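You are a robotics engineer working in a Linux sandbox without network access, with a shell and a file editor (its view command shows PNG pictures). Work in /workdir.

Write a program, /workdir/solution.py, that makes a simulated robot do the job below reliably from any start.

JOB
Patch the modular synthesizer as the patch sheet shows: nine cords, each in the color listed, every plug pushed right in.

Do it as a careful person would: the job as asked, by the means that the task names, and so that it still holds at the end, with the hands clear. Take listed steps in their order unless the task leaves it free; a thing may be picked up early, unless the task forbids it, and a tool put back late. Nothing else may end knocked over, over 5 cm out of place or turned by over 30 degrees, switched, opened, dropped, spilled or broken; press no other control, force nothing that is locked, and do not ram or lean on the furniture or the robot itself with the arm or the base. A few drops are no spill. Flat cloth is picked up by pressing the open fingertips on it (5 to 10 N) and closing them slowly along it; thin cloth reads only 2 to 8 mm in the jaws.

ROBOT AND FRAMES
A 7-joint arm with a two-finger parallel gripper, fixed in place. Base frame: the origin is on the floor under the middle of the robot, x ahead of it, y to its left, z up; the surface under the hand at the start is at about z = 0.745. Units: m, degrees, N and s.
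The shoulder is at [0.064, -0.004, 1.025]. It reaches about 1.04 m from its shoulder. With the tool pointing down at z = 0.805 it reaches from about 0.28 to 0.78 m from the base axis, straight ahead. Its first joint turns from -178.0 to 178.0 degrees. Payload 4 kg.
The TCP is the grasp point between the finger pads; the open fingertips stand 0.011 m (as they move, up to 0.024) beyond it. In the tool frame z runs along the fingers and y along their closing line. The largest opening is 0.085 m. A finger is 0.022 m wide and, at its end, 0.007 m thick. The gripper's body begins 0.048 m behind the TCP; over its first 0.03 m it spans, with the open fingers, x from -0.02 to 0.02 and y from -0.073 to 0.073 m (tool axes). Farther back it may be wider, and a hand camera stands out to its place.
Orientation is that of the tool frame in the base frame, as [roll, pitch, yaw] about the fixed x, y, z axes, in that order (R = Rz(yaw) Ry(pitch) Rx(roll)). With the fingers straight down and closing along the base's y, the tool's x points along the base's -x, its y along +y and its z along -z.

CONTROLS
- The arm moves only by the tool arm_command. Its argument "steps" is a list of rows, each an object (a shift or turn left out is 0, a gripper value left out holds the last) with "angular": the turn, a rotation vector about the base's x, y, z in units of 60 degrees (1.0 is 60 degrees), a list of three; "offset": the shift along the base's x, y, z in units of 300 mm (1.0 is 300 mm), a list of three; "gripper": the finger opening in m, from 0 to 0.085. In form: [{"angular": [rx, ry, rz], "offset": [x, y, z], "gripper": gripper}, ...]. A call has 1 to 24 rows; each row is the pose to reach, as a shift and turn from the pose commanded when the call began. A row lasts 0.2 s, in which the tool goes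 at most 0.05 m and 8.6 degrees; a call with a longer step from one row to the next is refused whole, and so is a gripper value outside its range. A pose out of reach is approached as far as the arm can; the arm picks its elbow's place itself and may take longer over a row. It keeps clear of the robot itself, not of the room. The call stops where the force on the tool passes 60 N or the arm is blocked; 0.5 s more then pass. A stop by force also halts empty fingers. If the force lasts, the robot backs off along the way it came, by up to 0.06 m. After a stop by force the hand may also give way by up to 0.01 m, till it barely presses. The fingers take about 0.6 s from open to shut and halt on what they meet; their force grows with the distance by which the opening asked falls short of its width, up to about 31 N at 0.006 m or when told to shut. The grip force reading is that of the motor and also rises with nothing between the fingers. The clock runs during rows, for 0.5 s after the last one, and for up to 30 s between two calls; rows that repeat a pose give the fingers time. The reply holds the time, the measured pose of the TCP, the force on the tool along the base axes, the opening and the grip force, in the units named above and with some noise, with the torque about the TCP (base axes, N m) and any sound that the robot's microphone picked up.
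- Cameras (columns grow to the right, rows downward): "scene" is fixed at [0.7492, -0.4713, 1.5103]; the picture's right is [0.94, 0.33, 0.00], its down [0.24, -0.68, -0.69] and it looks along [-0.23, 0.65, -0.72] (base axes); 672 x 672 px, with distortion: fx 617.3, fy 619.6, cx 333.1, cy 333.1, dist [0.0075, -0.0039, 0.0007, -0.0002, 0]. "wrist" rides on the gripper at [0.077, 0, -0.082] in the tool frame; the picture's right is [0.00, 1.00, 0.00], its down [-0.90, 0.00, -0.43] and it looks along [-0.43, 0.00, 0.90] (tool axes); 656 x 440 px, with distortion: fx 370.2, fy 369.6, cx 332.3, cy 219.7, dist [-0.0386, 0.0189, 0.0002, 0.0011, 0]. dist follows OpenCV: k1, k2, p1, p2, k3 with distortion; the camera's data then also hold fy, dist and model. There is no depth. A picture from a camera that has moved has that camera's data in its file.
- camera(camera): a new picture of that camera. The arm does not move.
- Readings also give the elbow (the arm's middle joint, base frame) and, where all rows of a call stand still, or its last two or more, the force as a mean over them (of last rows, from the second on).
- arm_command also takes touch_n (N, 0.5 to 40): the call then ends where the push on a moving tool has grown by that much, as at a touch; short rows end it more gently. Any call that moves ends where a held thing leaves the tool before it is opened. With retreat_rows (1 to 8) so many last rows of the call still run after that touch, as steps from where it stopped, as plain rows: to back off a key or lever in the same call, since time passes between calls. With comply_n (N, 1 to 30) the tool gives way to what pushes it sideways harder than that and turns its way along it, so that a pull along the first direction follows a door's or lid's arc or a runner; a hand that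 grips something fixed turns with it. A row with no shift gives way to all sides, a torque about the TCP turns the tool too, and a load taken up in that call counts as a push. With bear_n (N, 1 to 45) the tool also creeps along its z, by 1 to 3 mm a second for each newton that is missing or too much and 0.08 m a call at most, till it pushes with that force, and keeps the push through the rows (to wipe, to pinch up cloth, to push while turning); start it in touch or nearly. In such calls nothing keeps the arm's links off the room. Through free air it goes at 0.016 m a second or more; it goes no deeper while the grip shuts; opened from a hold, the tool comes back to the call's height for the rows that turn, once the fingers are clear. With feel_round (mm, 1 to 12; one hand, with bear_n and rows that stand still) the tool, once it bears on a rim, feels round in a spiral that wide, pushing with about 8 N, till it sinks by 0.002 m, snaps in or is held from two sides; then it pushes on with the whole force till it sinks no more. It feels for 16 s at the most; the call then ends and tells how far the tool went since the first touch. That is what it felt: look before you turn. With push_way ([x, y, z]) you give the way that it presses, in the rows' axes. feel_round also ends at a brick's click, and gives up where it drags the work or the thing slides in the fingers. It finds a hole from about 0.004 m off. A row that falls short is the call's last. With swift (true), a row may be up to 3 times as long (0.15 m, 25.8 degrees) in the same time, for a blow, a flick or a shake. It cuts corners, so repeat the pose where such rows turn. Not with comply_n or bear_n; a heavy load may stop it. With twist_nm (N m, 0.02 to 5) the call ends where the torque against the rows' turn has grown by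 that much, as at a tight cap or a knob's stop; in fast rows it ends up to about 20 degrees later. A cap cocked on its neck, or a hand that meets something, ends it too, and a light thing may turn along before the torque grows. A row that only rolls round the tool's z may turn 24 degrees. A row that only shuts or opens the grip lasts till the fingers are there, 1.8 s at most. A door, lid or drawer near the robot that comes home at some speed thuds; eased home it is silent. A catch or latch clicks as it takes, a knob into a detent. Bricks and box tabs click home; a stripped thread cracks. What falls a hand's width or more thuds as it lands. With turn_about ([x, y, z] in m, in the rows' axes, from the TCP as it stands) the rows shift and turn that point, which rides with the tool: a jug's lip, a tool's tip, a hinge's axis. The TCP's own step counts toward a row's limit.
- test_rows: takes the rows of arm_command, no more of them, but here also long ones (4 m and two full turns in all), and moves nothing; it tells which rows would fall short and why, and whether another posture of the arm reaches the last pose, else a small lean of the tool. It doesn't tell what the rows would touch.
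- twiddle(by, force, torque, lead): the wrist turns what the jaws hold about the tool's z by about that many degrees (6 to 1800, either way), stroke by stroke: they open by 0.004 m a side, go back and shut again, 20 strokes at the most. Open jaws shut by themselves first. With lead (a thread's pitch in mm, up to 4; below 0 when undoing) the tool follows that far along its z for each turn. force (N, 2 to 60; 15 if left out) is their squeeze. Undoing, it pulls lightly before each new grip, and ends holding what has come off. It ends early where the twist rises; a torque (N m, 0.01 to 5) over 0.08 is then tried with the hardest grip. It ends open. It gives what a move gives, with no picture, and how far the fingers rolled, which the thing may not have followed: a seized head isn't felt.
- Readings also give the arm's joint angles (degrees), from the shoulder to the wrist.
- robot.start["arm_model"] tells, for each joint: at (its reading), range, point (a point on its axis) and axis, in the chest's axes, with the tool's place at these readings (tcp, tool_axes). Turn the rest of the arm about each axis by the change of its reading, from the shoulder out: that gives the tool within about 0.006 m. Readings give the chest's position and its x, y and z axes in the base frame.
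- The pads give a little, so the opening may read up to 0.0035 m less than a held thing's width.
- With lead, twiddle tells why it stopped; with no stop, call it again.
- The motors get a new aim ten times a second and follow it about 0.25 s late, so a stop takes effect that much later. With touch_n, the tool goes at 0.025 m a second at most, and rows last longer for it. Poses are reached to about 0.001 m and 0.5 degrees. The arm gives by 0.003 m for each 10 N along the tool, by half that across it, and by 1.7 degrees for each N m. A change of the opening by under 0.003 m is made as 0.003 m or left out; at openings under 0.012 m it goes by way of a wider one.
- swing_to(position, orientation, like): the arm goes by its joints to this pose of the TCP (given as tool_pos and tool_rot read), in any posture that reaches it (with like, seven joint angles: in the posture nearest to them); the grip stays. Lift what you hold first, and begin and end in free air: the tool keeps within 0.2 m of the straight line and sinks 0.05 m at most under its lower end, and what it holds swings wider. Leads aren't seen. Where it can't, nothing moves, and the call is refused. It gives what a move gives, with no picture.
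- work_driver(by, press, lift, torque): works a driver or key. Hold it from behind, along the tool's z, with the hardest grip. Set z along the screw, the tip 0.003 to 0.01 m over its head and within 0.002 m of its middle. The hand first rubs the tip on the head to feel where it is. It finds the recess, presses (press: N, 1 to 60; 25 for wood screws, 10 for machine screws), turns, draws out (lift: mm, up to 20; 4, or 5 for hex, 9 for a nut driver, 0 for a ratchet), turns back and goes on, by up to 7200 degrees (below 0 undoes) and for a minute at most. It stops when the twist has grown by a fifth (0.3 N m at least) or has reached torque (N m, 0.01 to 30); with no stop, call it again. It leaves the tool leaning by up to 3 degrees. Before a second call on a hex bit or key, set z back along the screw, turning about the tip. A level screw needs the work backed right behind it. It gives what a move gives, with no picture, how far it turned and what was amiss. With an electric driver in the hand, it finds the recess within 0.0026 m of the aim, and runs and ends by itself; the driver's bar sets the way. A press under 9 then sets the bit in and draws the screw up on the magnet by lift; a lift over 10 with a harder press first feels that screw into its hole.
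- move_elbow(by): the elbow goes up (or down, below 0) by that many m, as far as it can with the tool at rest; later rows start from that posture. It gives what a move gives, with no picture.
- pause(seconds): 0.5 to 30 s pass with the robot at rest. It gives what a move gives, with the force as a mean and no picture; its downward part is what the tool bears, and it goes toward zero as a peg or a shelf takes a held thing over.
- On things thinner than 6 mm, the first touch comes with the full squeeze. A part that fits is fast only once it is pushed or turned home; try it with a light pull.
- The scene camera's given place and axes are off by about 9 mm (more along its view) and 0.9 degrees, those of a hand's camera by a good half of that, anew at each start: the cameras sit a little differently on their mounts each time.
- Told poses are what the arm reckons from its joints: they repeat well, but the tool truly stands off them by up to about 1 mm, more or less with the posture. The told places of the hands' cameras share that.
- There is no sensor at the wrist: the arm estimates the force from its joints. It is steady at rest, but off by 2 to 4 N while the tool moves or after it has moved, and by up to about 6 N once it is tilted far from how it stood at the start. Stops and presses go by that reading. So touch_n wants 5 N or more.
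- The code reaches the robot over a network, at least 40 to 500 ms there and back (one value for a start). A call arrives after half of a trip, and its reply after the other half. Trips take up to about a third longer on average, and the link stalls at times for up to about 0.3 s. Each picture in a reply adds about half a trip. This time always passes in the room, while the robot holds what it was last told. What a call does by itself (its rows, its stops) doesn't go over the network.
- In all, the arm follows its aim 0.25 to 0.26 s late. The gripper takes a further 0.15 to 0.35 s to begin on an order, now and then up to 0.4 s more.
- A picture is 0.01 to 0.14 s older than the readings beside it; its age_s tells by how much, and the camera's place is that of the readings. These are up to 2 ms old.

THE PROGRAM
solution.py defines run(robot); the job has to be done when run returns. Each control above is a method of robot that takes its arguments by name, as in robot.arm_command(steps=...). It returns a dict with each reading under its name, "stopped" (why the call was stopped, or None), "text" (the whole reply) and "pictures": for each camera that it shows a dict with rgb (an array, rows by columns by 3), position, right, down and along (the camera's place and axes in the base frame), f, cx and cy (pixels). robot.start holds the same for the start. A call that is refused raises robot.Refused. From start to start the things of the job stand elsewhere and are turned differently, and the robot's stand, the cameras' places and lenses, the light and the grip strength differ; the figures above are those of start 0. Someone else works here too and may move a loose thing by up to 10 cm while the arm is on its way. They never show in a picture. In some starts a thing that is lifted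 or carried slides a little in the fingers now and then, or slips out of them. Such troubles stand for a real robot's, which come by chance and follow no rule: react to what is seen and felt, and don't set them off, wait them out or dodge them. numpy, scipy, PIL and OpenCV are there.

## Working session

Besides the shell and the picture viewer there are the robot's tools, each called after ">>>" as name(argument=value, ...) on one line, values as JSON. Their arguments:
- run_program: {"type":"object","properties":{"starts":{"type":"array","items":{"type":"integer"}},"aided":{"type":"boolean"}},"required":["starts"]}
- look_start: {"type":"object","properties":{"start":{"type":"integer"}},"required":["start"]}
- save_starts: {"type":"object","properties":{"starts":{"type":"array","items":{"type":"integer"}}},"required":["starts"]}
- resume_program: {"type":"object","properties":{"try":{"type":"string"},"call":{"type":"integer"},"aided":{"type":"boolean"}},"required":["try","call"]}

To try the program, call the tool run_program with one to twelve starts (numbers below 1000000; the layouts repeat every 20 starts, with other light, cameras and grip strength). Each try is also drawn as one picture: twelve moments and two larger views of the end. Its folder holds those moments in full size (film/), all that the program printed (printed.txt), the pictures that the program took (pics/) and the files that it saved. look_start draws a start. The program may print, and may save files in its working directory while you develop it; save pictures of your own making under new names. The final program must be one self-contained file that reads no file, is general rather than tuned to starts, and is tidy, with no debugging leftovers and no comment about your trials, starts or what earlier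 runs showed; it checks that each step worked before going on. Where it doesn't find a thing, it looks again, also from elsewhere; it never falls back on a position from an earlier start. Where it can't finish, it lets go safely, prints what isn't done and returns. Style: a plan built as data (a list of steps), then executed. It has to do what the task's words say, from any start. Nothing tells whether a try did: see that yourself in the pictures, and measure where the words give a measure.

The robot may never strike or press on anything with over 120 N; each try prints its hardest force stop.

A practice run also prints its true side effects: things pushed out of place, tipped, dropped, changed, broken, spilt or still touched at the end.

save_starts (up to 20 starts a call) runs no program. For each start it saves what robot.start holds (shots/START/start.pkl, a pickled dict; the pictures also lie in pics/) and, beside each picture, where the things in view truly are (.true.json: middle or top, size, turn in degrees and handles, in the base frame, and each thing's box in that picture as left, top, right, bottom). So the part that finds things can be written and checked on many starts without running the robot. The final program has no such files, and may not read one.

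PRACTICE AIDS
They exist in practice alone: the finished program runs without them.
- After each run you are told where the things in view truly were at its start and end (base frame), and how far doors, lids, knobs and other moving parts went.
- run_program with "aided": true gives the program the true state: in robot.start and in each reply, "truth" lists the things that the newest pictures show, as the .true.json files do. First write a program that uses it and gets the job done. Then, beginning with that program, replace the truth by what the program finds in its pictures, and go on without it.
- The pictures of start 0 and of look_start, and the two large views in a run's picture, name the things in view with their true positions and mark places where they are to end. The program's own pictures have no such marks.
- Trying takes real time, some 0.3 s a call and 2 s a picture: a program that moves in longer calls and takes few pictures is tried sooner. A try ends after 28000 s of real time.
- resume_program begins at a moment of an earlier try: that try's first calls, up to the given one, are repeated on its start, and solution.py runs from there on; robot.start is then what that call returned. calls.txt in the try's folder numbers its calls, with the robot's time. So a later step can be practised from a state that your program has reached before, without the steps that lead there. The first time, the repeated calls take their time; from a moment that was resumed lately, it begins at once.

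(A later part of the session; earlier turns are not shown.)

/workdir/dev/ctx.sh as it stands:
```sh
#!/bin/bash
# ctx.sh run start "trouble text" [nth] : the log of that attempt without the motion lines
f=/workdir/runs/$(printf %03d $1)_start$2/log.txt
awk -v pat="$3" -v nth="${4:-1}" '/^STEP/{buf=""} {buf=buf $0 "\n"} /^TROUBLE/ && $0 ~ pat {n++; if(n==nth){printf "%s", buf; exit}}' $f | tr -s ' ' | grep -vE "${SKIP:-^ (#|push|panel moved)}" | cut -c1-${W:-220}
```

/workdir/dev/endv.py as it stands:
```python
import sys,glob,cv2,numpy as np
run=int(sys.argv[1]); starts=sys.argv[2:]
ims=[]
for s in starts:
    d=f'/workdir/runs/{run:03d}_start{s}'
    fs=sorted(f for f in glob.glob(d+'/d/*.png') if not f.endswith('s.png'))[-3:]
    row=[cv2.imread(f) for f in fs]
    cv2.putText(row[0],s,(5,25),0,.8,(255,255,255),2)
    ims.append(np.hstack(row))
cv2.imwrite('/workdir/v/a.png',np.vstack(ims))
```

>>> run_program(starts=[41,46,48,49,50,51,53,55,56,57,58,59])

```text
start 41: the program ran to its end; ended at 2669 s after 1901 calls; force stops 0; side effects: none; picture: runs/018_start41/film.png
truly, at the start (base frame, m): yellow synth cord middle [0.235, 0.468, 0.748]; yellow synth plug middle [0.284, 0.386, 0.75], turned 43.0 degrees; yellow synth plug middle [0.311, 0.409, 0.75], turned 42.0 degrees; yellow synth cord middle [0.496, 0.387, 0.748]; yellow synth plug middle [0.504, 0.292, 0.75], turned 16.0 degrees; yellow synth plug middle [0.539, 0.302, 0.75], turned -160.0 degrees; yellow synth cord middle [0.892, 0.015, 0.748]; yellow synth plug middle [0.846, 0.099, 0.75], turned 18.0 degrees; yellow synth plug middle [0.88, 0.11, 0.75], turned -169.0 degrees; blue synth cord middle [0.366, 0.309, 0.748]; blue synth plug middle [0.421, 0.23, 0.75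], turned -135.0 degrees; blue synth plug middle [0.446, 0.256, 0.75], turned 46.0 degrees; blue synth cord middle [0.785, -0.031, 0.747]; blue synth plug middle [0.71, 0.027, 0.75], turned 62.0 degrees; blue synth plug middle [0.737, 0.051, 0.75], turned 101.0 degrees; blue synth cord middle [0.422, 0.644, 0.748]
truly, at the end (base frame, m): yellow synth cord middle [0.595, 0.485, 0.868]; yellow synth plug middle [0.576, 0.439, 0.805], turned -165.0 degrees; yellow synth plug middle [0.549, 0.47, 0.805], turned -159.0 degrees; yellow synth cord middle [0.669, 0.382, 0.877]; yellow synth plug middle [0.593, 0.419, 0.805], turned -129.0 degrees; yellow synth plug middle [0.692, 0.308, 0.806], turned -176.0 degrees; yellow synth cord middle [0.593, 0.448, 0.863]; yellow synth plug middle [0.611, 0.399, 0.806], turned -170.0 degrees; yellow synth plug middle [0.52, 0.444, 0.805], turned -153.0 degrees; blue synth cord middle [0.664, 0.312, 0.831]; blue synth plug middle [0.629, 0.379, 0.806], turned -131.0 degrees; blue synth plug middle [0.737, 0.258, 0.806], turned -74.0 degrees; blue synth cord middle [0.743, 0.258, 0.833]; blue synth plug middle [0.664, 0.283, 0.805], turned 45.0 degrees; blue synth plug middle [0.773, 0.217, 0.805], turned -26.0 degrees; blue synth cord middle [0.576, 0.388, 0.874]
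join TONE: RAMP and FILTER: IN in red: the pin does not find the jack
join TONE: RAMP and FILTER: IN in red: a cord had to be laid clear first
join STEPS: GATE and SHAPE: GATE in yellow: the plug slipped from the fingers
join CLOCK: BAR and WOBBLE: RESET in yellow: a cord had to be laid clear first
join CLOCK: BAR and WOBBLE: RESET in yellow: a cord had to be laid clear first
join CLOCK: BAR and WOBBLE: RESET in yellow: the fingers did not get hold
join CLOCK: BAR and WOBBLE: RESET in yellow: a cord had to be laid clear first
join CLOCK: BAR and WOBBLE: RESET in yellow: the fingers did not get hold
join SHAPE: OUT and LEVEL: GAIN in blue: the fingers did not get hold
join STEPS: PITCH and TONE: PITCH in blue: the plug gives way in the fingers
join LEVEL: OUT and MAIN: IN in red: the cord had to be laid anew
all nine cords are patched

start 46: the program ran to its end; ended at 2402 s after 1439 calls; force stops 0; side effects: none; picture: runs/018_start46/film.png
truly, at the start (base frame, m): yellow synth cord middle [0.186, 0.324, 0.748]; yellow synth plug middle [0.242, 0.246, 0.75], turned 49.0 degrees; yellow synth plug middle [0.267, 0.272, 0.75], turned 47.0 degrees; yellow synth cord middle [0.327, 0.295, 0.749]; yellow synth plug middle [0.39, 0.222, 0.75], turned -129.0 degrees; yellow synth plug middle [0.412, 0.25, 0.75], turned -103.0 degrees; yellow synth cord middle [0.873, -0.04, 0.748]; yellow synth plug middle [0.787, 0.003, 0.75], turned 53.0 degrees; yellow synth plug middle [0.809, 0.031, 0.75], turned -134.0 degrees; blue synth cord middle [0.412, 0.254, 0.748]; blue synth plug middle [0.469, 0.177, 0.75], turned -135.0 degrees; blue synth plug middle [0.494, 0.203, 0.75], turned 48.0 degrees; blue synth cord middle [0.717, -0.099,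 0.748]; blue synth plug middle [0.622, -0.087, 0.75], turned 74.0 degrees; blue synth plug middle [0.633, -0.053, 0.75], turned 72.0 degrees; blue synth cord middle [0.261, 0.482, 0.748]
truly, at the end (base frame, m): yellow synth cord middle [0.604, 0.3, 0.87]; yellow synth plug middle [0.635, 0.229, 0.806], turned -126.0 degrees; yellow synth plug middle [0.533, 0.336, 0.806], turned -123.0 degrees; yellow synth cord middle [0.525, 0.405, 0.832]; yellow synth plug middle [0.486, 0.385, 0.805], turned -152.0 degrees; yellow synth plug middle [0.514, 0.356, 0.806], turned -137.0 degrees; yellow synth cord middle [0.526, 0.373, 0.86]; yellow synth plug middle [0.459, 0.359, 0.805], turned 55.0 degrees; yellow synth plug middle [0.551, 0.317, 0.805], turned 18.0 degrees; blue synth cord middle [0.609, 0.231, 0.828]; blue synth plug middle [0.57, 0.297, 0.805], turned -132.0 degrees; blue synth plug middle [0.682, 0.18, 0.805], turned -97.0 degrees; blue synth cord middle [0.669, 0.194, 0.872]; blue synth plug middle [0.719, 0.141, 0.806], turned 115.0 degrees; blue synth plug middle [0.608, 0.202, 0.805], turned 34.0 degrees; blue synth cord middle [0.563, 0.335, 0.862]
join CLOCK: BEAT and STEPS: CLOCK in yellow: the pin does not find the jack
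join CLOCK: BAR and WOBBLE: RESET in yellow: a cord had to be laid clear first
all nine cords are patched

start 48: the program ran to its end; ended at 1755 s after 1346 calls; force stops 0; side effects: none; picture: runs/018_start48/film.png
truly, at the start (base frame, m): yellow synth cord middle [0.266, 0.522, 0.748]; yellow synth plug middle [0.314, 0.439, 0.75], turned 44.0 degrees; yellow synth plug middle [0.341, 0.462, 0.75], turned 44.0 degrees; yellow synth cord middle [0.43, 0.374, 0.747]; yellow synth plug middle [0.461, 0.305, 0.75], turned 20.0 degrees; yellow synth plug middle [0.495, 0.317, 0.75], turned 20.0 degrees; yellow synth cord middle [0.811, -0.033, 0.748]; yellow synth plug middle [0.744, 0.035, 0.75], turned 34.0 degrees; yellow synth plug middle [0.774, 0.055, 0.75], turned -153.0 degrees; blue synth cord middle [0.401, 0.289, 0.748]; blue synth plug middle [0.456, 0.21, 0.75], turned -136.0 degrees; blue synth plug middle [0.481, 0.236, 0.75], turned 46.0 degrees; blue synth cord middle [0.729, -0.104, 0.748]; blue synth plug middle [0.685, -0.019, 0.75], turned 25.0 degrees; blue synth plug middle [0.72, -0.009, 0.75], turned -165.0 degrees; blue synth cord middle [0.409, 0.625, 0.748]
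truly, at the end (base frame, m): yellow synth cord middle [0.555, 0.464, 0.865]; yellow synth plug middle [0.542, 0.432, 0.805], turned -161.0 degrees; yellow synth plug middle [0.57, 0.403, 0.806], turned -20.0 degrees; yellow synth cord middle [0.616, 0.332, 0.824]; yellow synth plug middle [0.589, 0.384, 0.805], turned -132.0 degrees; yellow synth plug middle [0.694, 0.278, 0.805], turned -10.0 degrees; yellow synth cord middle [0.572, 0.361, 0.817]; yellow synth plug middle [0.515, 0.405, 0.806], turned 60.0 degrees; yellow synth plug middle [0.608, 0.365, 0.806], turned -17.0 degrees; blue synth cord middle [0.706, 0.308, 0.86]; blue synth plug middle [0.741, 0.23, 0.806], turned -139.0 degrees; blue synth plug middle [0.627, 0.345, 0.805], turned -142.0 degrees; blue synth cord middle [0.747, 0.233, 0.841]; blue synth plug middle [0.667, 0.251, 0.805], turned 47.0 degrees; blue synth plug middle [0.779, 0.192, 0.805], turned -23.0 degrees; blue synth cord middle [0.61, 0.384, 0.86]
join CLOCK: BEAT and STEPS: CLOCK in yellow: the plug is no longer where it was
join LEVEL: IN and FILTER: OUT in red: the free end had to be laid out anew
join CLOCK: BAR and WOBBLE: RESET in yellow: a cord had to be laid clear first
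all nine cords are patched

start 49: the program ran to its end; ended at 1541 s after 1435 calls; force stops 0; side effects: none; picture: runs/018_start49/film.png
truly, at the start (base frame, m): yellow synth cord middle [0.224, 0.257, 0.749]; yellow synth plug middle [0.289, 0.186, 0.75], turned 27.0 degrees; yellow synth plug middle [0.318, 0.227, 0.75], turned 60.0 degrees; yellow synth cord middle [0.347, 0.254, 0.748]; yellow synth plug middle [0.429, 0.205, 0.75], turned 77.0 degrees; yellow synth plug middle [0.442, 0.239, 0.75], turned 71.0 degrees; yellow synth cord middle [0.817, -0.169, 0.748]; yellow synth plug middle [0.764, -0.092, 0.75], turned 25.0 degrees; yellow synth plug middle [0.783, -0.08, 0.75], turned -152.0 degrees; blue synth cord middle [0.286, 0.198, 0.748]; blue synth plug middle [0.374, 0.153, 0.75], turned -106.0 degrees; blue synth plug middle [0.379, 0.189, 0.75], turned 68.0 degrees; blue synth cord middle [0.729, -0.161, 0.748]; blue synth plug middle [0.64, -0.123, 0.75], turned 80.0 degrees; blue synth plug middle [0.662, -0.095, 0.75], turned -25.0 degrees; blue synth cord middle [0.334, 0.493, 0.748]
truly, at the end (base frame, m): yellow synth cord middle [0.625, 0.231, 0.828]; yellow synth plug middle [0.58, 0.281, 0.805], turned -136.0 degrees; yellow synth plug middle [0.681, 0.172, 0.805], turned -105.0 degrees; yellow synth cord middle [0.557, 0.362, 0.862]; yellow synth plug middle [0.534, 0.33, 0.805], turned -154.0 degrees; yellow synth plug middle [0.561, 0.301, 0.805], turned -34.0 degrees; yellow synth cord middle [0.571, 0.264, 0.822]; yellow synth plug middle [0.506, 0.305, 0.806], turned 47.0 degrees; yellow synth plug middle [0.598, 0.261, 0.805], turned -28.0 degrees; blue synth cord middle [0.691, 0.198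, 0.87]; blue synth plug middle [0.726, 0.122, 0.806], turned -122.0 degrees; blue synth plug middle [0.617, 0.241, 0.805], turned -124.0 degrees; blue synth cord middle [0.603, 0.268, 0.889]; blue synth plug middle [0.635, 0.221, 0.805], turned 62.0 degrees; blue synth plug middle [0.543, 0.265, 0.806], turned 59.0 degrees; blue synth cord middle [0.691, 0.122, 0.868]
join STEPS: GATE and SHAPE: GATE in yellow: the free end had to be laid out anew
join CLOCK: BAR and WOBBLE: RESET in yellow: a cord had to be laid clear first
all nine cords are patched

start 50: the program ran to its end; ended at 1696 s after 1431 calls; force stops 0; side effects: none; picture: runs/018_start50/film.png
truly, at the start (base frame, m): yellow synth cord middle [0.19, 0.509, 0.748]; yellow synth plug middle [0.216, 0.417, 0.75], turned 29.0 degrees; yellow synth plug middle [0.249, 0.433, 0.75], turned 27.0 degrees; yellow synth cord middle [0.448, 0.405, 0.748]; yellow synth plug middle [0.494, 0.321, 0.75], turned -162.0 degrees; yellow synth plug middle [0.522, 0.343, 0.75], turned 41.0 degrees; yellow synth cord middle [0.806, 0.06, 0.747]; yellow synth plug middle [0.714, 0.091, 0.75], turned 155.0 degrees; yellow synth plug middle [0.733, 0.123, 0.75], turned 140.0 degrees; blue synth cord middle [0.368, 0.459, 0.748]; blue synth plug middle [0.417, 0.375, 0.75], turned -140.0 degrees; blue synth plug middle [0.444, 0.401, 0.75], turned -93.0 degrees; blue synth cord middle [0.721, -0.011, 0.748]; blue synth plug middle [0.644, 0.046, 0.75], turned 44.0 degrees; blue synth plug middle [0.67, 0.07, 0.75], turned 43.0 degrees; blue synth cord middle [0.332, 0.704, 0.748]
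truly, at the end (base frame, m): yellow synth cord middle [0.466, 0.568, 0.867]; yellow synth plug middle [0.468, 0.539, 0.805], turned -143.0 degrees; yellow synth plug middle [0.497, 0.512, 0.805], turned -14.0 degrees; yellow synth cord middle [0.554, 0.431, 0.845]; yellow synth plug middle [0.517, 0.493, 0.806], turned -133.0 degrees; yellow synth plug middle [0.626, 0.392, 0.806], turned -73.0 degrees; yellow synth cord middle [0.51, 0.478, 0.827]; yellow synth plug middle [0.442, 0.511, 0.806], turned 46.0 degrees; yellow synth plug middle [0.537, 0.475, 0.806], turned -16.0 degrees; blue synth cord middle [0.597, 0.388, 0.826]; blue synth plug middle [0.557, 0.457, 0.805], turned -123.0 degrees; blue synth plug middle [0.675, 0.346, 0.805], turned -84.0 degrees; blue synth cord middle [0.669, 0.357, 0.889]; blue synth plug middle [0.715, 0.31, 0.805], turned 30.0 degrees; blue synth plug middle [0.6, 0.365, 0.805], turned 46.0 degrees; blue synth cord middle [0.545, 0.486, 0.886]
join CLOCK: BEAT and STEPS: CLOCK in yellow: the fingers did not get hold
join CLOCK: BAR and WOBBLE: RESET in yellow: a cord had to be laid clear first
join STEPS: PITCH and TONE: PITCH in blue: a cord had to be laid clear first
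all nine cords are patched

start 51: the program ran to its end; ended at 1917 s after 1274 calls; force stops 0; side effects: none; picture: runs/018_start51/film.png
truly, at the start (base frame, m): yellow synth cord middle [0.15, 0.423, 0.748]; yellow synth plug middle [0.194, 0.339, 0.75], turned -142.0 degrees; yellow synth plug middle [0.223, 0.36, 0.75], turned 41.0 degrees; yellow synth cord middle [0.347, 0.324, 0.748]; yellow synth plug middle [0.381, 0.235, 0.75], turned 34.0 degrees; yellow synth plug middle [0.412, 0.254, 0.75], turned 33.0 degrees; yellow synth cord middle [0.708, -0.06, 0.748]; yellow synth plug middle [0.633, 0.001, 0.75], turned 41.0 degrees; yellow synth plug middle [0.661, 0.024, 0.75], turned -143.0 degrees; blue synth cord middle [0.29, 0.259, 0.748]; blue synth plug middle [0.326, 0.17, 0.75], turned -148.0 degrees; blue synth plug middle [0.356, 0.19, 0.75], turned 33.0 degrees; blue synth cord middle [0.63, -0.051, 0.747]; blue synth plug middle [0.542, -0.029, 0.75], turned -106.0 degrees; blue synth plug middle [0.55, 0.006, 0.75], turned -168.0 degrees; blue synth cord middle [0.204, 0.551, 0.748]
truly, at the end (base frame, m): yellow synth cord middle [0.464, 0.436, 0.87]; yellow synth plug middle [0.498, 0.381, 0.805], turned 170.0 degrees; yellow synth plug middle [0.403, 0.42, 0.805], turned -109.0 degrees; yellow synth cord middle [0.486, 0.445, 0.879]; yellow synth plug middle [0.43, 0.447, 0.806], turned -148.0 degrees; yellow synth plug middle [0.459, 0.419, 0.806], turned -120.0 degrees; yellow synth cord middle [0.527, 0.337, 0.818]; yellow synth plug middle [0.478, 0.4, 0.806], turned 68.0 degrees; yellow synth plug middle [0.585, 0.297, 0.806], turned -46.0 degrees; blue synth cord middle [0.56, 0.307, 0.834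]; blue synth plug middle [0.517, 0.363, 0.805], turned -118.0 degrees; blue synth plug middle [0.633, 0.25, 0.805], turned -82.0 degrees; blue synth cord middle [0.638, 0.266, 0.851]; blue synth plug middle [0.558, 0.27, 0.806], turned 58.0 degrees; blue synth plug middle [0.672, 0.212, 0.806], turned -9.0 degrees; blue synth cord middle [0.488, 0.398, 0.87]
join CLOCK: BEAT and STEPS: CLOCK in yellow: the arm could not carry the plug all the way
join STEPS: PITCH and TONE: PITCH in blue: the free end had to be laid out anew
all nine cords are patched

start 53: the program ran to its end; ended at 3594 s after 2605 calls; force stops 0; side effects: none; picture: runs/018_start53/film.png
truly, at the start (base frame, m): yellow synth cord middle [0.467, 0.238, 0.748]; yellow synth plug middle [0.478, 0.145, 0.75], turned -170.0 degrees; yellow synth plug middle [0.433, 0.155, 0.75], turned -139.0 degrees; yellow synth cord middle [0.554, 0.119, 0.749]; yellow synth plug middle [0.552, 0.022, 0.75], turned 0.0 degrees; yellow synth plug middle [0.585, 0.03, 0.75], turned 7.0 degrees; yellow synth cord middle [0.603, -0.514, 0.748]; yellow synth plug middle [0.638, -0.424, 0.75], turned -32.0 degrees; yellow synth plug middle [0.669, -0.443, 0.75], turned 142.0 degrees; blue synth cord middle [0.509, 0.112, 0.749]; blue synth plug middle [0.469, 0.023, 0.75], turned 164.0 degrees; blue synth plug middle [0.501, 0.017, 0.75], turned -17.0 degrees; blue synth cord middle [0.479, -0.485, 0.748]; blue synth plug middle [0.459, -0.391, 0.75], turned 3.0 degrees; blue synth plug middle [0.495, -0.39, 0.75], turned 2.0 degrees; blue synth cord middle [0.626, 0.26, 0.749]
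truly, at the end (base frame, m): yellow synth cord middle [0.671, -0.071, 0.813]; yellow synth plug middle [0.695, -0.155, 0.805], turned -89.0 degrees; yellow synth plug middle [0.69, -0.006, 0.806], turned 180.0 degrees; yellow synth cord middle [0.724, 0.071, 0.864]; yellow synth plug middle [0.687, 0.061, 0.805], turned 154.0 degrees; yellow synth plug middle [0.689, 0.021, 0.805], turned -57.0 degrees; yellow synth cord middle [0.7, 0.004, 0.832]; yellow synth plug middle [0.649, 0.06, 0.805], turned 30.0 degrees; yellow synth plug middle [0.691, -0.033, 0.805], turned -61.0 degrees; blue synth cord middle [0.726, -0.143, 0.833]; blue synth plug middle [0.697, -0.222, 0.805], turned 153.0 degrees; blue synth plug middle [0.691, -0.06, 0.805], turned -166.0 degrees; blue synth cord middle [0.702, -0.209, 0.888]; blue synth plug middle [0.699, -0.276, 0.805], turned 11.0 degrees; blue synth plug middle [0.657, -0.156, 0.805], turned 1.0 degrees; blue synth cord middle [0.584, -0.011, 0.854]
laid anew
join CLOCK: BAR and WOBBLE: RESET in yellow: a cord had to be laid clear first
join CLOCK: BAR and WOBBLE: RESET in yellow: the plug gives way in the fingers
join CLOCK: BAR and WOBBLE: RESET in yellow: the free end had to be laid out anew
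join STEPS: PITCH and TONE: PITCH in blue: the arm finds no way to its goal
join STEPS: PITCH and TONE: PITCH in blue: the plug is no longer where it was
join STEPS: PITCH and TONE: PITCH in blue: the plug is no longer where it was
join STEPS: PITCH and TONE: PITCH in blue: the arm finds no way to its goal
join STEPS: PITCH and TONE: PITCH in blue: the arm finds no way to its goal
join STEPS: PITCH and TONE: PITCH in blue: the arm finds no way to its goal
join STEPS: PITCH and TONE: PITCH in blue: the arm finds no way to its goal
join STEPS: PITCH and TONE: PITCH in blue: the arm finds no way to its goal
join STEPS: PITCH and TONE: PITCH in blue: the arm finds no way to its goal
join STEPS: PITCH and TONE: PITCH in blue: the arm finds no way to its goal
join STEPS: PITCH and TONE: PITCH in blue: the arm finds no way to its goal
join STEPS: PITCH and TONE: PITCH in blue: the arm finds no way to its goal
join STEPS: PITCH and TONE: PITCH in blue: the arm finds no way to its goal
join STEPS: PITCH and TONE: PITCH in blue: the arm finds no way to its goal
join LEVEL: OUT and MAIN: IN in red: the cord had to be laid anew
join STEPS: PITCH and TONE: PITCH in blue: the arm finds no way to its goal
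join STEPS: PITCH and TONE: PITCH in blue: the arm finds no way to its goal
join STEPS: PITCH and TONE: PITCH in blue: the arm finds no way to its goal
join STEPS: PITCH and TONE: PITCH in blue: the arm finds no way to its goal
join STEPS: PITCH and TONE: PITCH in blue: the arm finds no way to its goal
join STEPS: PITCH and TONE: PITCH in blue: the arm finds no way to its goal
join STEPS: PITCH and TONE: PITCH in blue: the arm finds no way to its goal
join STEPS: PITCH and TONE: PITCH in blue: the arm finds no way to its goal
join STEPS: PITCH and TONE: PITCH in blue: the arm finds no way to its goal
join STEPS: PITCH and TONE: PITCH in blue: the arm finds no way to its goal
join STEPS: PITCH and TONE: PITCH in blue: the arm finds no way to its goal
join STEPS: PITCH and TONE: PITCH in blue: the arm finds no way to its goal
join STEPS: PITCH and TONE: PITCH in blue: the arm finds no way to its goal
join STEPS: PITCH and TONE: PITCH in blue: the arm finds no way to its goal
not done: join STEPS: PITCH and TONE: PITCH in blue

start 55: the program ran to its end; ended at 1971 s after 1381 calls; force stops 0; side effects: none; picture: runs/018_start55/film.png
truly, at the start (base frame, m): yellow synth cord middle [0.287, 0.459, 0.748]; yellow synth plug middle [0.315, 0.367, 0.75], turned 30.0 degrees; yellow synth plug middle [0.347, 0.384, 0.75], turned 29.0 degrees; yellow synth cord middle [0.464, 0.383, 0.748]; yellow synth plug middle [0.498, 0.294, 0.75], turned 34.0 degrees; yellow synth plug middle [0.529, 0.313, 0.75], turned 33.0 degrees; yellow synth cord middle [0.813, -0.011, 0.748]; yellow synth plug middle [0.751, 0.063, 0.75], turned 29.0 degrees; yellow synth plug middle [0.782, 0.081, 0.75], turned -157.0 degrees; blue synth cord middle [0.402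, 0.291, 0.748]; blue synth plug middle [0.46, 0.214, 0.75], turned -133.0 degrees; blue synth plug middle [0.484, 0.241, 0.75], turned 48.0 degrees; blue synth cord middle [0.732, -0.051, 0.747]; blue synth plug middle [0.636, -0.006, 0.75], turned 112.0 degrees; blue synth plug middle [0.72, 0.052, 0.75], turned 20.0 degrees; blue synth cord middle [0.33, 0.658, 0.748]
truly, at the end (base frame, m): yellow synth cord middle [0.624, 0.417, 0.874]; yellow synth plug middle [0.659, 0.35, 0.805], turned -123.0 degrees; yellow synth plug middle [0.559, 0.459, 0.805], turned -124.0 degrees; yellow synth cord middle [0.55, 0.511, 0.891]; yellow synth plug middle [0.514, 0.509, 0.805], turned -118.0 degrees; yellow synth plug middle [0.541, 0.479, 0.805], turned -139.0 degrees; yellow synth cord middle [0.548, 0.485, 0.889]; yellow synth plug middle [0.577, 0.439, 0.805], turned 55.0 degrees; yellow synth plug middle [0.486, 0.483, 0.806], turned 44.0 degrees; blue synth cord middle [0.676, 0.379, 0.833]; blue synth plug middle [0.705, 0.3, 0.806], turned -169.0 degrees; blue synth plug middle [0.596, 0.419, 0.805], turned -121.0 degrees; blue synth cord middle [0.701, 0.316, 0.886]; blue synth plug middle [0.742, 0.26, 0.805], turned 54.0 degrees; blue synth plug middle [0.632, 0.324, 0.805], turned 43.0 degrees; blue synth cord middle [0.587, 0.447, 0.887]
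join CLOCK: BAR and WOBBLE: RESET in yellow: a cord had to be laid clear first
join CLOCK: BAR and WOBBLE: RESET in yellow: a cord had to be laid clear first
all nine cords are patched

start 56: the program ran to its end; ended at 1683 s after 1548 calls; force stops 0; side effects: none; picture: runs/018_start56/film.png
truly, at the start (base frame, m): yellow synth cord middle [0.19, 0.455, 0.747]; yellow synth plug middle [0.242, 0.375, 0.75], turned 47.0 degrees; yellow synth plug middle [0.268, 0.4, 0.75], turned 145.0 degrees; yellow synth cord middle [0.432, 0.435, 0.748]; yellow synth plug middle [0.473, 0.349, 0.75], turned 38.0 degrees; yellow synth plug middle [0.502, 0.37, 0.75], turned 37.0 degrees; yellow synth cord middle [0.861, 0.015, 0.748]; yellow synth plug middle [0.788, 0.078, 0.75], turned 39.0 degrees; yellow synth plug middle [0.817, 0.1, 0.75], turned -148.0 degrees; blue synth cord middle [0.331, 0.361, 0.747]; blue synth plug middle [0.397, 0.295, 0.75], turned -125.0 degrees; blue synth plug middle [0.418, 0.325, 0.75], turned 54.0 degrees; blue synth cord middle [0.748, -0.044, 0.748]; blue synth plug middle [0.661, -0.002, 0.75], turned 56.0 degrees; blue synth plug middle [0.683, 0.027, 0.75], turned 54.0 degrees; blue synth cord middle [0.332, 0.628, 0.748]
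truly, at the end (base frame, m): yellow synth cord middle [0.636, 0.418, 0.87]; yellow synth plug middle [0.667, 0.348, 0.805], turned -101.0 degrees; yellow synth plug middle [0.565, 0.456, 0.805], turned -139.0 degrees; yellow synth cord middle [0.561, 0.502, 0.89]; yellow synth plug middle [0.519, 0.505, 0.805], turned -170.0 degrees; yellow synth plug middle [0.547, 0.475, 0.806], turned -140.0 degrees; yellow synth cord middle [0.57, 0.472, 0.834]; yellow synth plug middle [0.491, 0.479, 0.805], turned 54.0 degrees; yellow synth plug middle [0.584, 0.436, 0.805], turned -29.0 degrees; blue synth cord middle [0.625, 0.341, 0.826]; blue synth plug middle [0.602, 0.416, 0.805], turned -131.0 degrees; blue synth plug middle [0.714, 0.299, 0.806], turned 20.0 degrees; blue synth cord middle [0.697, 0.269, 0.824]; blue synth plug middle [0.64, 0.322, 0.805], turned 39.0 degrees; blue synth plug middle [0.751, 0.26, 0.805], turned -16.0 degrees; blue synth cord middle [0.579, 0.455, 0.868]
join WOBBLE: SINE and FILTER: SWEEP in blue: the free end had to be laid out anew
join CLOCK: BAR and WOBBLE: RESET in yellow: a cord had to be laid clear first
check the plugs: no plug is seen in LEVEL: OUT
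all nine cords are patched

start 57: the program ran to its end; ended at 1688 s after 1402 calls; force stops 0; side effects: none; picture: runs/018_start57/film.png
truly, at the start (base frame, m): yellow synth cord middle [0.207, 0.629, 0.748]; yellow synth plug middle [0.256, 0.547, 0.75], turned 45.0 degrees; yellow synth plug middle [0.283, 0.57, 0.75], turned 44.0 degrees; yellow synth cord middle [0.443, 0.435, 0.748]; yellow synth plug middle [0.453, 0.34, 0.75], turned 19.0 degrees; yellow synth plug middle [0.488, 0.35, 0.75], turned 17.0 degrees; yellow synth cord middle [0.778, 0.084, 0.748]; yellow synth plug middle [0.683, 0.098, 0.75], turned 71.0 degrees; yellow synth plug middle [0.695, 0.132, 0.75], turned -30.0 degrees; blue synth cord middle [0.365, 0.354, 0.748]; blue synth plug middle [0.394, 0.262, 0.75], turned -153.0 degrees; blue synth plug middle [0.426, 0.279, 0.75], turned 28.0 degrees; blue synth cord middle [0.691, -0.046, 0.748]; blue synth plug middle [0.62, 0.017, 0.75], turned 40.0 degrees; blue synth plug middle [0.648, 0.039, 0.75], turned 38.0 degrees; blue synth cord middle [0.309, 0.651, 0.748]
truly, at the end (base frame, m): yellow synth cord middle [0.529, 0.502, 0.867]; yellow synth plug middle [0.476, 0.49, 0.805], turned -159.0 degrees; yellow synth plug middle [0.568, 0.446, 0.805], turned -75.0 degrees; yellow synth cord middle [0.54, 0.541, 0.863]; yellow synth plug middle [0.532, 0.486, 0.806], turned 155.0 degrees; yellow synth plug middle [0.504, 0.516, 0.805], turned -144.0 degrees; yellow synth cord middle [0.587, 0.39, 0.821]; yellow synth plug middle [0.55, 0.466, 0.805], turned 36.0 degrees; yellow synth plug middle [0.649, 0.356, 0.805], turned 44.0 degrees; blue synth cord middle [0.66, 0.382, 0.868]; blue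 synth plug middle [0.695, 0.306, 0.805], turned -130.0 degrees; blue synth plug middle [0.586, 0.425, 0.806], turned -143.0 degrees; blue synth cord middle [0.589, 0.437, 0.832]; blue synth plug middle [0.513, 0.45, 0.806], turned 45.0 degrees; blue synth plug middle [0.604, 0.405, 0.806], turned -24.0 degrees; blue synth cord middle [0.686, 0.324, 0.868]
join CLOCK: BEAT and STEPS: CLOCK in yellow: the plug slipped from the fingers
join CLOCK: BEAT and STEPS: CLOCK in yellow: a cord had to be laid clear first
join TONE: RAMP and FILTER: IN in red: the free end had to be laid out anew
all nine cords are patched

start 58: the program ran to its end; ended at 1799 s after 1127 calls; force stops 0; side effects: none; picture: runs/018_start58/film.png
truly, at the start (base frame, m): yellow synth cord middle [0.173, 0.454, 0.747]; yellow synth plug middle [0.234, 0.38, 0.75], turned 127.0 degrees; yellow synth plug middle [0.258, 0.408, 0.75], turned 150.0 degrees; yellow synth cord middle [0.351, 0.356, 0.748]; yellow synth plug middle [0.414, 0.283, 0.75], turned 56.0 degrees; yellow synth plug middle [0.435, 0.312, 0.75], turned 55.0 degrees; yellow synth cord middle [0.712, -0.044, 0.748]; yellow synth plug middle [0.67, 0.043, 0.75], turned 16.0 degrees; yellow synth plug middle [0.704, 0.052, 0.75], turned -171.0 degrees; blue synth cord middle [0.275, 0.358, 0.748]; blue synth plug middle [0.312, 0.304, 0.75], turned 24.0 degrees; blue synth plug middle [0.345, 0.319, 0.75], turned -34.0 degrees; blue synth cord middle [0.603, -0.071, 0.747]; blue synth plug middle [0.556, 0.013, 0.75], turned 18.0 degrees; blue synth plug middle [0.59, 0.024, 0.75], turned 19.0 degrees; blue synth cord middle [0.258, 0.549, 0.748]
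truly, at the end (base frame, m): yellow synth cord middle [0.487, 0.435, 0.88]; yellow synth plug middle [0.434, 0.436, 0.806], turned -125.0 degrees; yellow synth plug middle [0.53, 0.402, 0.805], turned -18.0 degrees; yellow synth cord middle [0.586, 0.392, 0.866]; yellow synth plug middle [0.621, 0.321, 0.805], turned -122.0 degrees; yellow synth plug middle [0.51, 0.419, 0.805], turned -137.0 degrees; yellow synth cord middle [0.513, 0.446, 0.827]; yellow synth plug middle [0.459, 0.464, 0.806], turned 47.0 degrees; yellow synth plug middle [0.49, 0.437, 0.805], turned 36.0 degrees; blue synth cord middle [0.625, 0.361, 0.866]; blue synth plug middle [0.55, 0.384, 0.805], turned -133.0 degrees; blue synth plug middle [0.671, 0.276, 0.805], turned -137.0 degrees; blue synth cord middle [0.677, 0.275, 0.833]; blue synth plug middle [0.596, 0.293, 0.805], turned 54.0 degrees; blue synth plug middle [0.712, 0.24, 0.805], turned -1.0 degrees; blue synth cord middle [0.513, 0.411, 0.876]
join WOBBLE: SINE and FILTER: SWEEP in blue: the free end had to be laid out anew
all nine cords are patched

start 59: the program ran to its end; ended at 2076 s after 1294 calls; force stops 0; side effects: none; picture: runs/018_start59/film.png
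truly, at the start (base frame, m): yellow synth cord middle [0.23, 0.335, 0.748]; yellow synth plug middle [0.283, 0.255, 0.75], turned 46.0 degrees; yellow synth plug middle [0.309, 0.28, 0.75], turned 45.0 degrees; yellow synth cord middle [0.434, 0.221, 0.748]; yellow synth plug middle [0.479, 0.136, 0.75], turned 40.0 degrees; yellow synth plug middle [0.507, 0.158, 0.75], turned 39.0 degrees; yellow synth cord middle [0.847, -0.156, 0.748]; yellow synth plug middle [0.783, -0.084, 0.75], turned 31.0 degrees; yellow synth plug middle [0.814, -0.066, 0.75], turned -156.0 degrees; blue synth cord middle [0.354, 0.159, 0.748]; blue synth plug middle [0.405, 0.077, 0.75], turned -138.0 degrees; blue synth plug middle [0.432, 0.102, 0.75], turned 43.0 degrees; blue synth cord middle [0.752, -0.137, 0.748]; blue synth plug middle [0.674, -0.081, 0.75], turned 46.0 degrees; blue synth plug middle [0.7, -0.056, 0.75], turned 44.0 degrees; blue synth cord middle [0.408, 0.503, 0.748]
truly, at the end (base frame, m): yellow synth cord middle [0.628, 0.23, 0.83]; yellow synth plug middle [0.578, 0.287, 0.806], turned -115.0 degrees; yellow synth plug middle [0.673, 0.173, 0.805], turned -114.0 degrees; yellow synth cord middle [0.575, 0.356, 0.874]; yellow synth plug middle [0.56, 0.308, 0.806], turned -160.0 degrees; yellow synth plug middle [0.534, 0.339, 0.805], turned -145.0 degrees; yellow synth cord middle [0.563, 0.322, 0.875]; yellow synth plug middle [0.595, 0.266, 0.805], turned 122.0 degrees; yellow synth plug middle [0.505, 0.315, 0.805], turned 55.0 degrees; blue synth cord middle [0.674, 0.196, 0.857]; blue synth plug middle [0.716, 0.121, 0.806], turned -138.0 degrees; blue synth plug middle [0.612, 0.246, 0.806], turned -139.0 degrees; blue synth cord middle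 [0.7, 0.095, 0.824]; blue synth plug middle [0.643, 0.149, 0.805], turned 36.0 degrees; blue synth plug middle [0.75, 0.08, 0.806], turned -6.0 degrees; blue synth cord middle [0.588, 0.288, 0.87]
join CLOCK: BAR and WOBBLE: RESET in yellow: a cord had to be laid clear first
all nine cords are patched
```

```bash
cd /workdir; ls runs | grep 018; for s in 41 46 48 49 50 51 53 55 56 57 58 59; do f=runs/018_start$s/log.txt; echo "$s wall $(grep -oE 'w=[0-9]+' $f | tail -1) crash $(grep -c CRASH $f) thud $(grep -c thud $f) results $(grep -c '^RESULT ' $f) nosnap2 $(grep -c '^RESULT2.*NO SNAP' $f)"; done; grep -E "^CHECK LEVEL: OUT|^PLAN" runs/018_start56/log.txt | tail -22
```

```text
018_start41
018_start46
018_start48
018_start49
018_start50
018_start51
018_start53
018_start55
018_start56
018_start57
018_start58
018_start59
41 wall w=3991 crash 0 thud 1 results 20 nosnap2 0
46 wall w=3595 crash 0 thud 0 results 18 nosnap2 0
48 wall w=2794 crash 0 thud 0 results 18 nosnap2 0
49 wall w=2746 crash 0 thud 1 results 18 nosnap2 0
50 wall w=3057 crash 0 thud 0 results 18 nosnap2 0
51 wall w=3021 crash 0 thud 0 results 18 nosnap2 0
53 wall w=4951 crash 0 thud 0 results 22 nosnap2 1
55 wall w=2926 crash 0 thud 0 results 18 nosnap2 0
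56 wall w=3194 crash 0 thud 1 results 19 nosnap2 2
57 wall w=2818 crash 0 thud 1 results 18 nosnap2 0
58 wall w=2517 crash 0 thud 0 results 18 nosnap2 0
59 wall w=3071 crash 0 thud 0 results 18 nosnap2 0
PLAN join WOBBLE: SINE and FILTER: SWEEP in blue 0
PLAN join WOBBLE: SINE and FILTER: SWEEP in blue 1
PLAN join STEPS: GATE and SHAPE: GATE in yellow 0
PLAN join LEVEL: IN and FILTER: OUT in red 0
PLAN join CLOCK: BAR and WOBBLE: RESET in yellow 0
PLAN join CLOCK: BAR and WOBBLE: RESET in yellow 1
PLAN join SHAPE: OUT and LEVEL: GAIN in blue 0
PLAN join STEPS: PITCH and TONE: PITCH in blue 0
PLAN join LEVEL: OUT and MAIN: IN in red 0
PLAN check the plugs 0
CHECK LEVEL: OUT [0. 0. 0.]
PLAN join CLOCK: BEAT and STEPS: CLOCK in yellow 0
PLAN join TONE: RAMP and FILTER: IN in red 0
PLAN join WOBBLE: SINE and FILTER: SWEEP in blue 0
PLAN join STEPS: GATE and SHAPE: GATE in yellow 0
PLAN join LEVEL: IN and FILTER: OUT in red 0
PLAN join CLOCK: BAR and WOBBLE: RESET in yellow 0
PLAN join SHAPE: OUT and LEVEL: GAIN in blue 0
PLAN join STEPS: PITCH and TONE: PITCH in blue 0
PLAN join LEVEL: OUT and MAIN: IN in red 0
PLAN check the plugs 0
CHECK LEVEL: OUT [1. 1.]
```

```bash
cd /workdir; python dev/endv.py 18 56 53
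```

```text
(no output)
```

View /workdir/v/a.png

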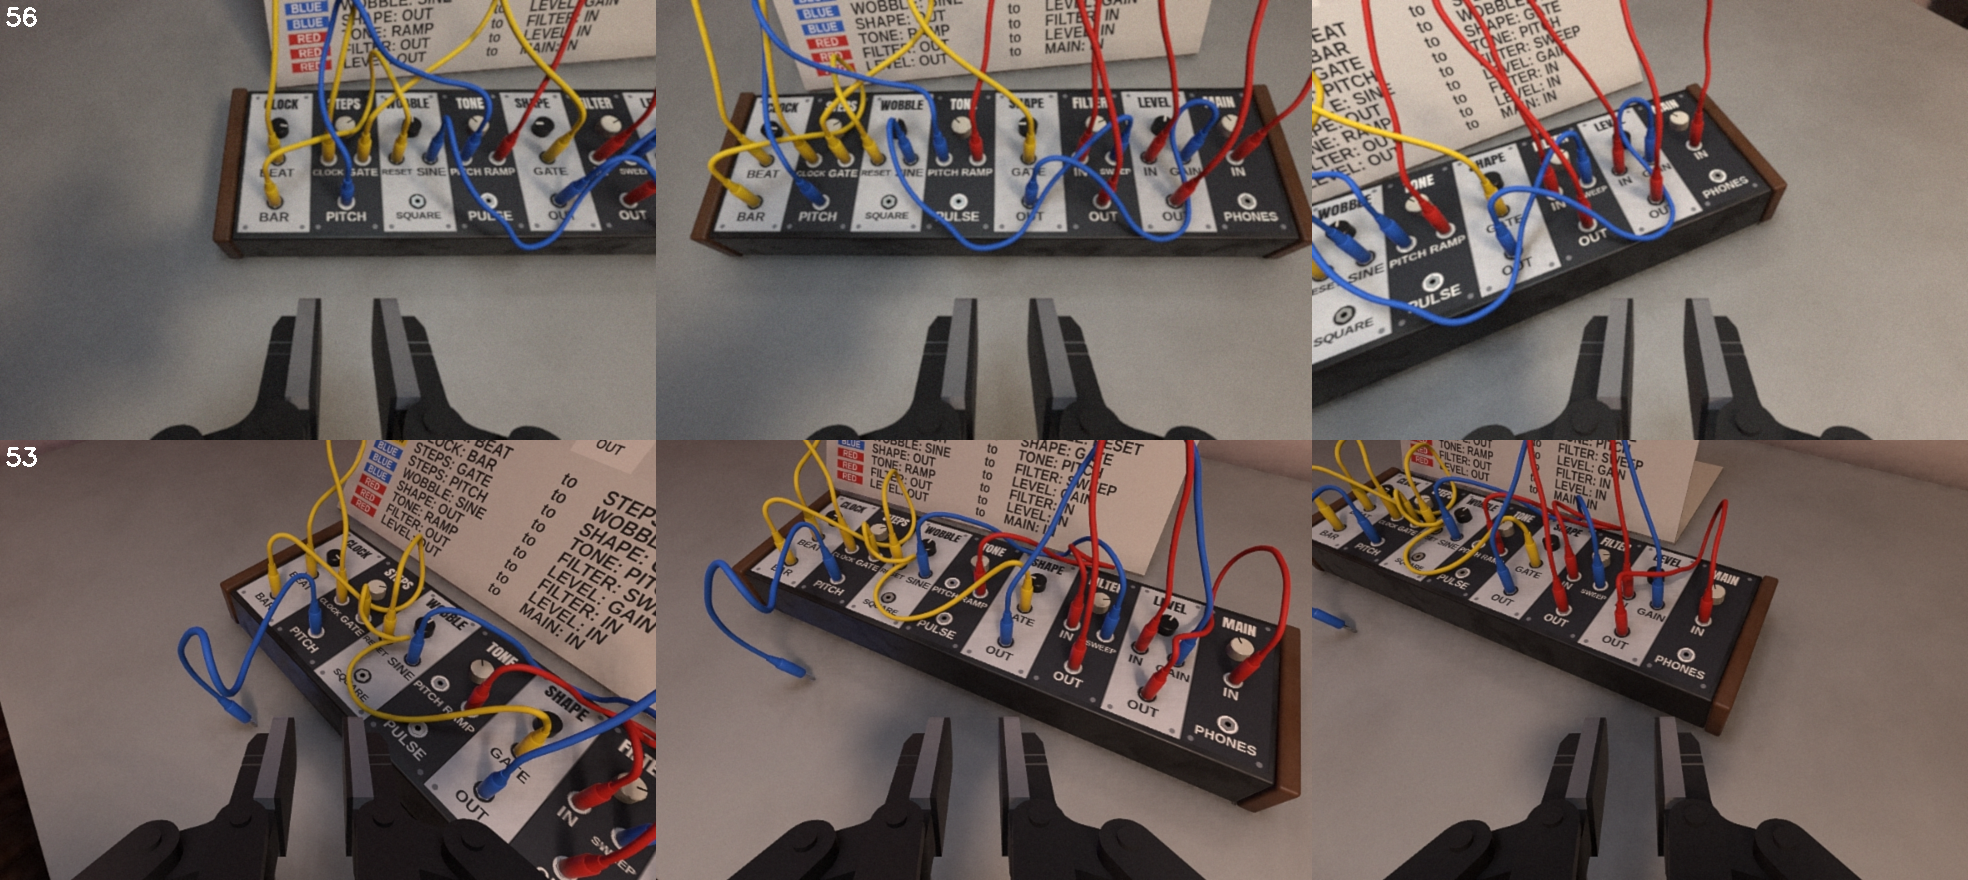

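```bash
cd /workdir; grep -nE "^(TROUBLE|RESULT|UNPLUG|PLAN)" runs/018_start53/log.txt | cut -c1-110 | awk '!/PLAN/' | head -60
```

```text
240:RESULT CLOCK: BEAT snap (0, 0) load 20.4 surface None
340:RESULT STEPS: CLOCK snap (1.8, 0) load 13.8 surface 0.0009
448:RESULT TONE: RAMP NO SNAP (0, 0) load 21.0 surface None
481:RESULT2 TONE: RAMP snap load 17.7 0.0069 0.0069
564:RESULT FILTER: IN snap (0, 0) load 20.1 surface None
653:RESULT WOBBLE: SINE snap (0, 0) load 8.8 surface None
737:RESULT FILTER: SWEEP snap (1.8, 0) load 16.0 surface 0.0011
842:TROUBLE the plug slipped from the fingers 
1000:RESULT STEPS: GATE NO SNAP (-3.6, 0) load 20.1 surface -0.0011
1010:RESULT2 STEPS: GATE NO SNAP load 0.0 0.0092 0.0092
1039:RESULT2 STEPS: GATE snap load 14.2 0.0073 0.0073
1108:UNPLUG STEPS: GATE 0.0092 0.0195
1156:RESULT STEPS: GATE snap (0, 0) load 12.6 surface None
1162:TROUBLE the cord had to be laid anew 
1203:UNPLUG STEPS: GATE 0.0092 0.0185
1253:RESULT STEPS: GATE snap (0, 0) load 10.8 surface None
1259:TROUBLE the cord had to be laid anew 
1300:UNPLUG STEPS: GATE 0.0092 0.0176
1350:RESULT STEPS: GATE snap (0, 0) load 13.4 surface None
1356:TROUBLE the cord had to be laid anew 
1405:UNPLUG STEPS: GATE 0.0092 0.0176
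1476:RESULT STEPS: GATE snap (-1.8, 0) load 14.6 surface 0.0014
1482:TROUBLE the cord had to be laid anew 
1554:RESULT SHAPE: GATE snap (0, 0) load 11.4 surface None
1697:RESULT LEVEL: IN snap (0, 0) load 14.7 surface None
1779:RESULT FILTER: OUT snap (0, 0) load 20.8 surface None
1827:TROUBLE a cord had to be laid clear first 
1917:TROUBLE the plug gives way in the fingers 
2116:RESULT CLOCK: BAR snap (0, 0) load 18.4 surface None
2162:TROUBLE the free end had to be laid out anew 
2247:RESULT WOBBLE: RESET NO SNAP (0, 0) load 20.2 surface None
2267:RESULT2 WOBBLE: RESET snap load 10.5 0.0063 0.0063
2372:RESULT SHAPE: OUT snap (1.8, 0) load 14.8 surface 0.0015
2445:RESULT LEVEL: GAIN snap (0, 0) load 11.8 surface None
2529:RESULT STEPS: PITCH snap (0, 0) load 13.7 surface None
2573:TROUBLE the arm finds no way to its goal 
2618:TROUBLE the plug is no longer where it was 
2647:TROUBLE the plug is no longer where it was 
2673:TROUBLE the arm finds no way to its goal 
2699:TROUBLE the arm finds no way to its goal 
2725:TROUBLE the arm finds no way to its goal 
2751:TROUBLE the arm finds no way to its goal 
2777:TROUBLE the arm finds no way to its goal 
2803:TROUBLE the arm finds no way to its goal 
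2829:TROUBLE the arm finds no way to its goal 
2855:TROUBLE the arm finds no way to its goal 
2881:TROUBLE the arm finds no way to its goal 
2907:TROUBLE the arm finds no way to its goal 
2949:TROUBLE the arm finds no way to its goal 
3030:RESULT LEVEL: OUT snap (0, 0) load 13.4 surface None
3086:UNPLUG LEVEL: OUT 0.0092 0.0179
3133:RESULT LEVEL: OUT snap (0, 0) load 13.2 surface None
3139:TROUBLE the cord had to be laid anew 
3213:RESULT MAIN: IN snap (0, 0) load 13.0 surface None
3291:TROUBLE the arm finds no way to its goal 
3333:TROUBLE the arm finds no way to its goal 
3375:TROUBLE the arm finds no way to its goal 
3417:TROUBLE the arm finds no way to its goal 
3459:TROUBLE the arm finds no way to its goal 
3501:TROUBLE the arm finds no way to its goal 
```

```bash
cd /workdir; SKIP='^ (push|panel moved)' W=200 dev/ctx.sh 18 53 "finds no way" 1 | tail -32; echo ------; SKIP='^ (push|panel moved)' W=200 dev/ctx.sh 18 53 "finds no way" 4 | tail -28
```

```text
 #1716 rows8 t=2049.1 w=3542 [0.3998, 0.2135, 0.8798] [0.1 0. 0. ] F [-1.1, -0.3, -0.4] 0.0165 [ 98 37 44 129 55 28 -135]
 #1717 look [-0.2 0.1 -0. ] [ 0.2 0.1 -0.3]
 #1718 rows8 t=2052.9 w=3545 [0.4543, 0.0774, 0.9183] [ 0.6 -0.1 0.4] F [-2.3, -2.3, -3.6] 0.0165 [ 12 10 -3 131 23 16 -34]
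 #1719 look [0.9 0.2 0.1] [-0.2 -0.1 0.4]
 search [1715, 1717, 1719]
 sure []
 #1720 rows6 t=2055.5 w=3547 [0.493, 0.1132, 1.0186] [-0.3 0. 0.4] F [-1.8, -1.8, -3.1] 0.0165 [ 12 6 -9 112 13 39 -26]
 #1721 look [-0.3 -0.2 0.5] [ 0.1 0. -0.2]
 #1722 rows9 t=2060.3 w=3551 [0.4205, -0.0792, 0.9677] [-0.5 -0.6 -0.4] F [-2.2, -2.8, 1.0] 0.0165 [-34 9 18 138 -73 52 136]
 #1723 look [-0.5 -0.6 -0.3] [-0.1 -0.1 -0.1]
 #1724 rows8 t=2063.8 w=3553 [0.5036, -0.1138, 1.0183] [0.8 0.6 0.3] F [-2.0, -1.4, -1.3] 0.0165 [ 5 7 31 111 -23 42 41]
 #1725 look [0.7 0.6 0.3] [ 0.4 -0.2 0.1]
 search [1721, 1723, 1725]
 sure []
 #1726 rows13 t=2068.4 w=3557 [0.4568, 0.2215, 0.8382] [-0.3 -0.2 0.2] F [-1.3, -0.3, -0.3] 0.0165 [ 63 30 33 126 -11 7 -24]
 #1727 look [-0.1 -0.1 0.1] [-0.2 0.1 -0.1]
 #1728 rows5 t=2070.6 w=3559 [0.4425, 0.167, 0.8248] [-0.4 0.3 -0.7] F [-3.2, 0.6, -1.2] 0.0165 [ 69 35 38 141 -12 -17 -26]
 #1729 look [-0.5 -0.1 -0.5] [0. 0.2 0.2]
 #1730 rows5 t=2072.8 w=3561 [0.4627, 0.1014, 0.8384] [ 0.8 -0.6 0.5] F [-2.2, 1.8, -3.1] 0.0165 [ 34 24 18 135 6 -3 -23]
 #1731 look [ 0.6 -0.3 0.3] [-0. 0. -0.2]
 search [1727, 1729, 1731]
 sure []
 swings 30.0 4
 #1732 swing t=2075.4 w=3564 [0.4881, 0.1186, 0.9243] [0.2 0.1 0.4] F [-2.7, -0.6, -2.4] 0.0165 [ 34 12 18 135 6 -2 -22]
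 #1733 swing t=2077.7 w=3566 [0.562, 0.1037, 0.9363] [-0.2 0.4 0.1] F [-2.6, 0.0, -3.2] 0.0165 [ 22 21 12 138 5 -31 -14]
 #1734 swing t=2079.9 w=3567 [0.609, 0.0641, 0.9674] [ 0.2 -0.8 -0. ] F [-2.4, 0.0, 0.6] 0.0165 [ 9 30 5 140 5 -59 -6]
 #1735 swing t=2082.2 w=3568 [0.6214, 0.0017, 1.0148] [ 0.1 0. -0.5] F [-1.5, -0.6, 1.7] 0.0165 [ -3 39 -1 143 4 -88 2]
 swings 18.0 1
 #1736 swing t=2083.3 w=3569 [0.6214, 0.002, 1.0147] [ 0.1 0.3 -0.6] F [-1.4, -0.5, 1.7] 0.0165 [ -3 39 -1 143 4 -88 2]
 #1737 rows1 t=2084.4 w=3570 [0.6214, 0.002, 1.0148] [ 0. -0. 0.1] F [-1.4, -0.6, 1.7] 0.0165 [ -3 39 -1 143 4 -88 2]
 #1738 swing t=2091.7 w=3573 [0.467, -0.0741, 1.0687] [-0. -0.3 0.2] F [-3.3, -1.0, -2.2] 0.0165 [-12 -5 -1 115 -1 40 1]
TROUBLE the arm finds no way to its goal 
------
STEP put a blue plug into TONE: PITCH 2
 #1830 rows13 t=2244.3 w=3688 [0.5323, 0.2494, 0.9178] [-0.1 0.5 -0.1] F [-1.7, -0.7, -0.9] 0.0165 [ 47 26 16 106 14 28 -43]
 #1831 look [-0.4 0.4 -0.3] [ 0. 0.1 -0.4]
 #1832 rows6 t=2246.6 w=3690 [0.5055, 0.1733, 0.9029] [0. 0.3 0.3] F [-2.4, 0.4, -1.1] 0.0165 [ 68 25 45 128 30 3 -58]
 #1833 look [0.1 0.1 0.2] [-0.1 -0.2 0.3]
 #1834 rows6 t=2249.1 w=3692 [0.5393, 0.0812, 0.9186] [-0.3 -0.1 0.4] F [-1.8, -0.7, -1.6] 0.0165 [ 14 19 2 117 11 19 -19]
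 #1835 look [-0.3 0.2 0.4] [ 0. -0.3 -0.2]
 search [1831, 1833, 1835] [-308. -83. -46.][-0.7 -0.7 -0. ]0.55
 sure [[-308.0, -83.0, -46.0]]
 swings 30.0 4
 #1836 swing t=2252.2 w=3695 [0.5504, 0.0847, 1.0228] [0. 0. 0.6] F [-1.5, 0.3, -3.4] 0.0165 [ 14 6 2 117 11 19 -20]
 #1837 swing t=2254.9 w=3697 [0.6155, 0.0849, 0.9886] [ 0.3 0.2 -0. ] F [-0.4, -2.0, -2.0] 0.0165 [ 9 17 2 126 11 -16 -14]
 #1838 swing t=2257.7 w=3698 [0.6394, 0.0537, 0.9864] [ 0.4 -0.6 -0.3] F [-2.8, -1.7, -0.1] 0.0165 [ 3 28 1 134 7 -53 -6]
 #1839 swing t=2260.3 w=3699 [0.6215, 0.0017, 1.0148] [ 0.4 0. -0.4] F [-3.0, 0.3, -1.1] 0.0165 [ -3 39 0 143 4 -88 2]
 swings 18.0 1
 #1840 swing t=2261.4 w=3700 [0.6216, 0.0019, 1.0148] [ 0.5 0.2 -0.4] F [-3.0, 0.2, -1.1] 0.0165 [ -3 39 0 143 4 -88 2]
 #1841 rows1 t=2262.5 w=3701 [0.6216, 0.0019, 1.0148] [ 0. -0. 0.] F [-3.0, 0.2, -1.1] 0.0165 [ -3 39 0 143 4 -88 2]
 #1842 swing t=2269.8 w=3705 [0.4669, -0.074, 1.0683] [ 0. -0.3 -0.3] F [-0.1, -0.2, -2.7] 0.0165 [-12 -5 -2 115 -1 40 1]
TROUBLE the arm finds no way to its goal 
```

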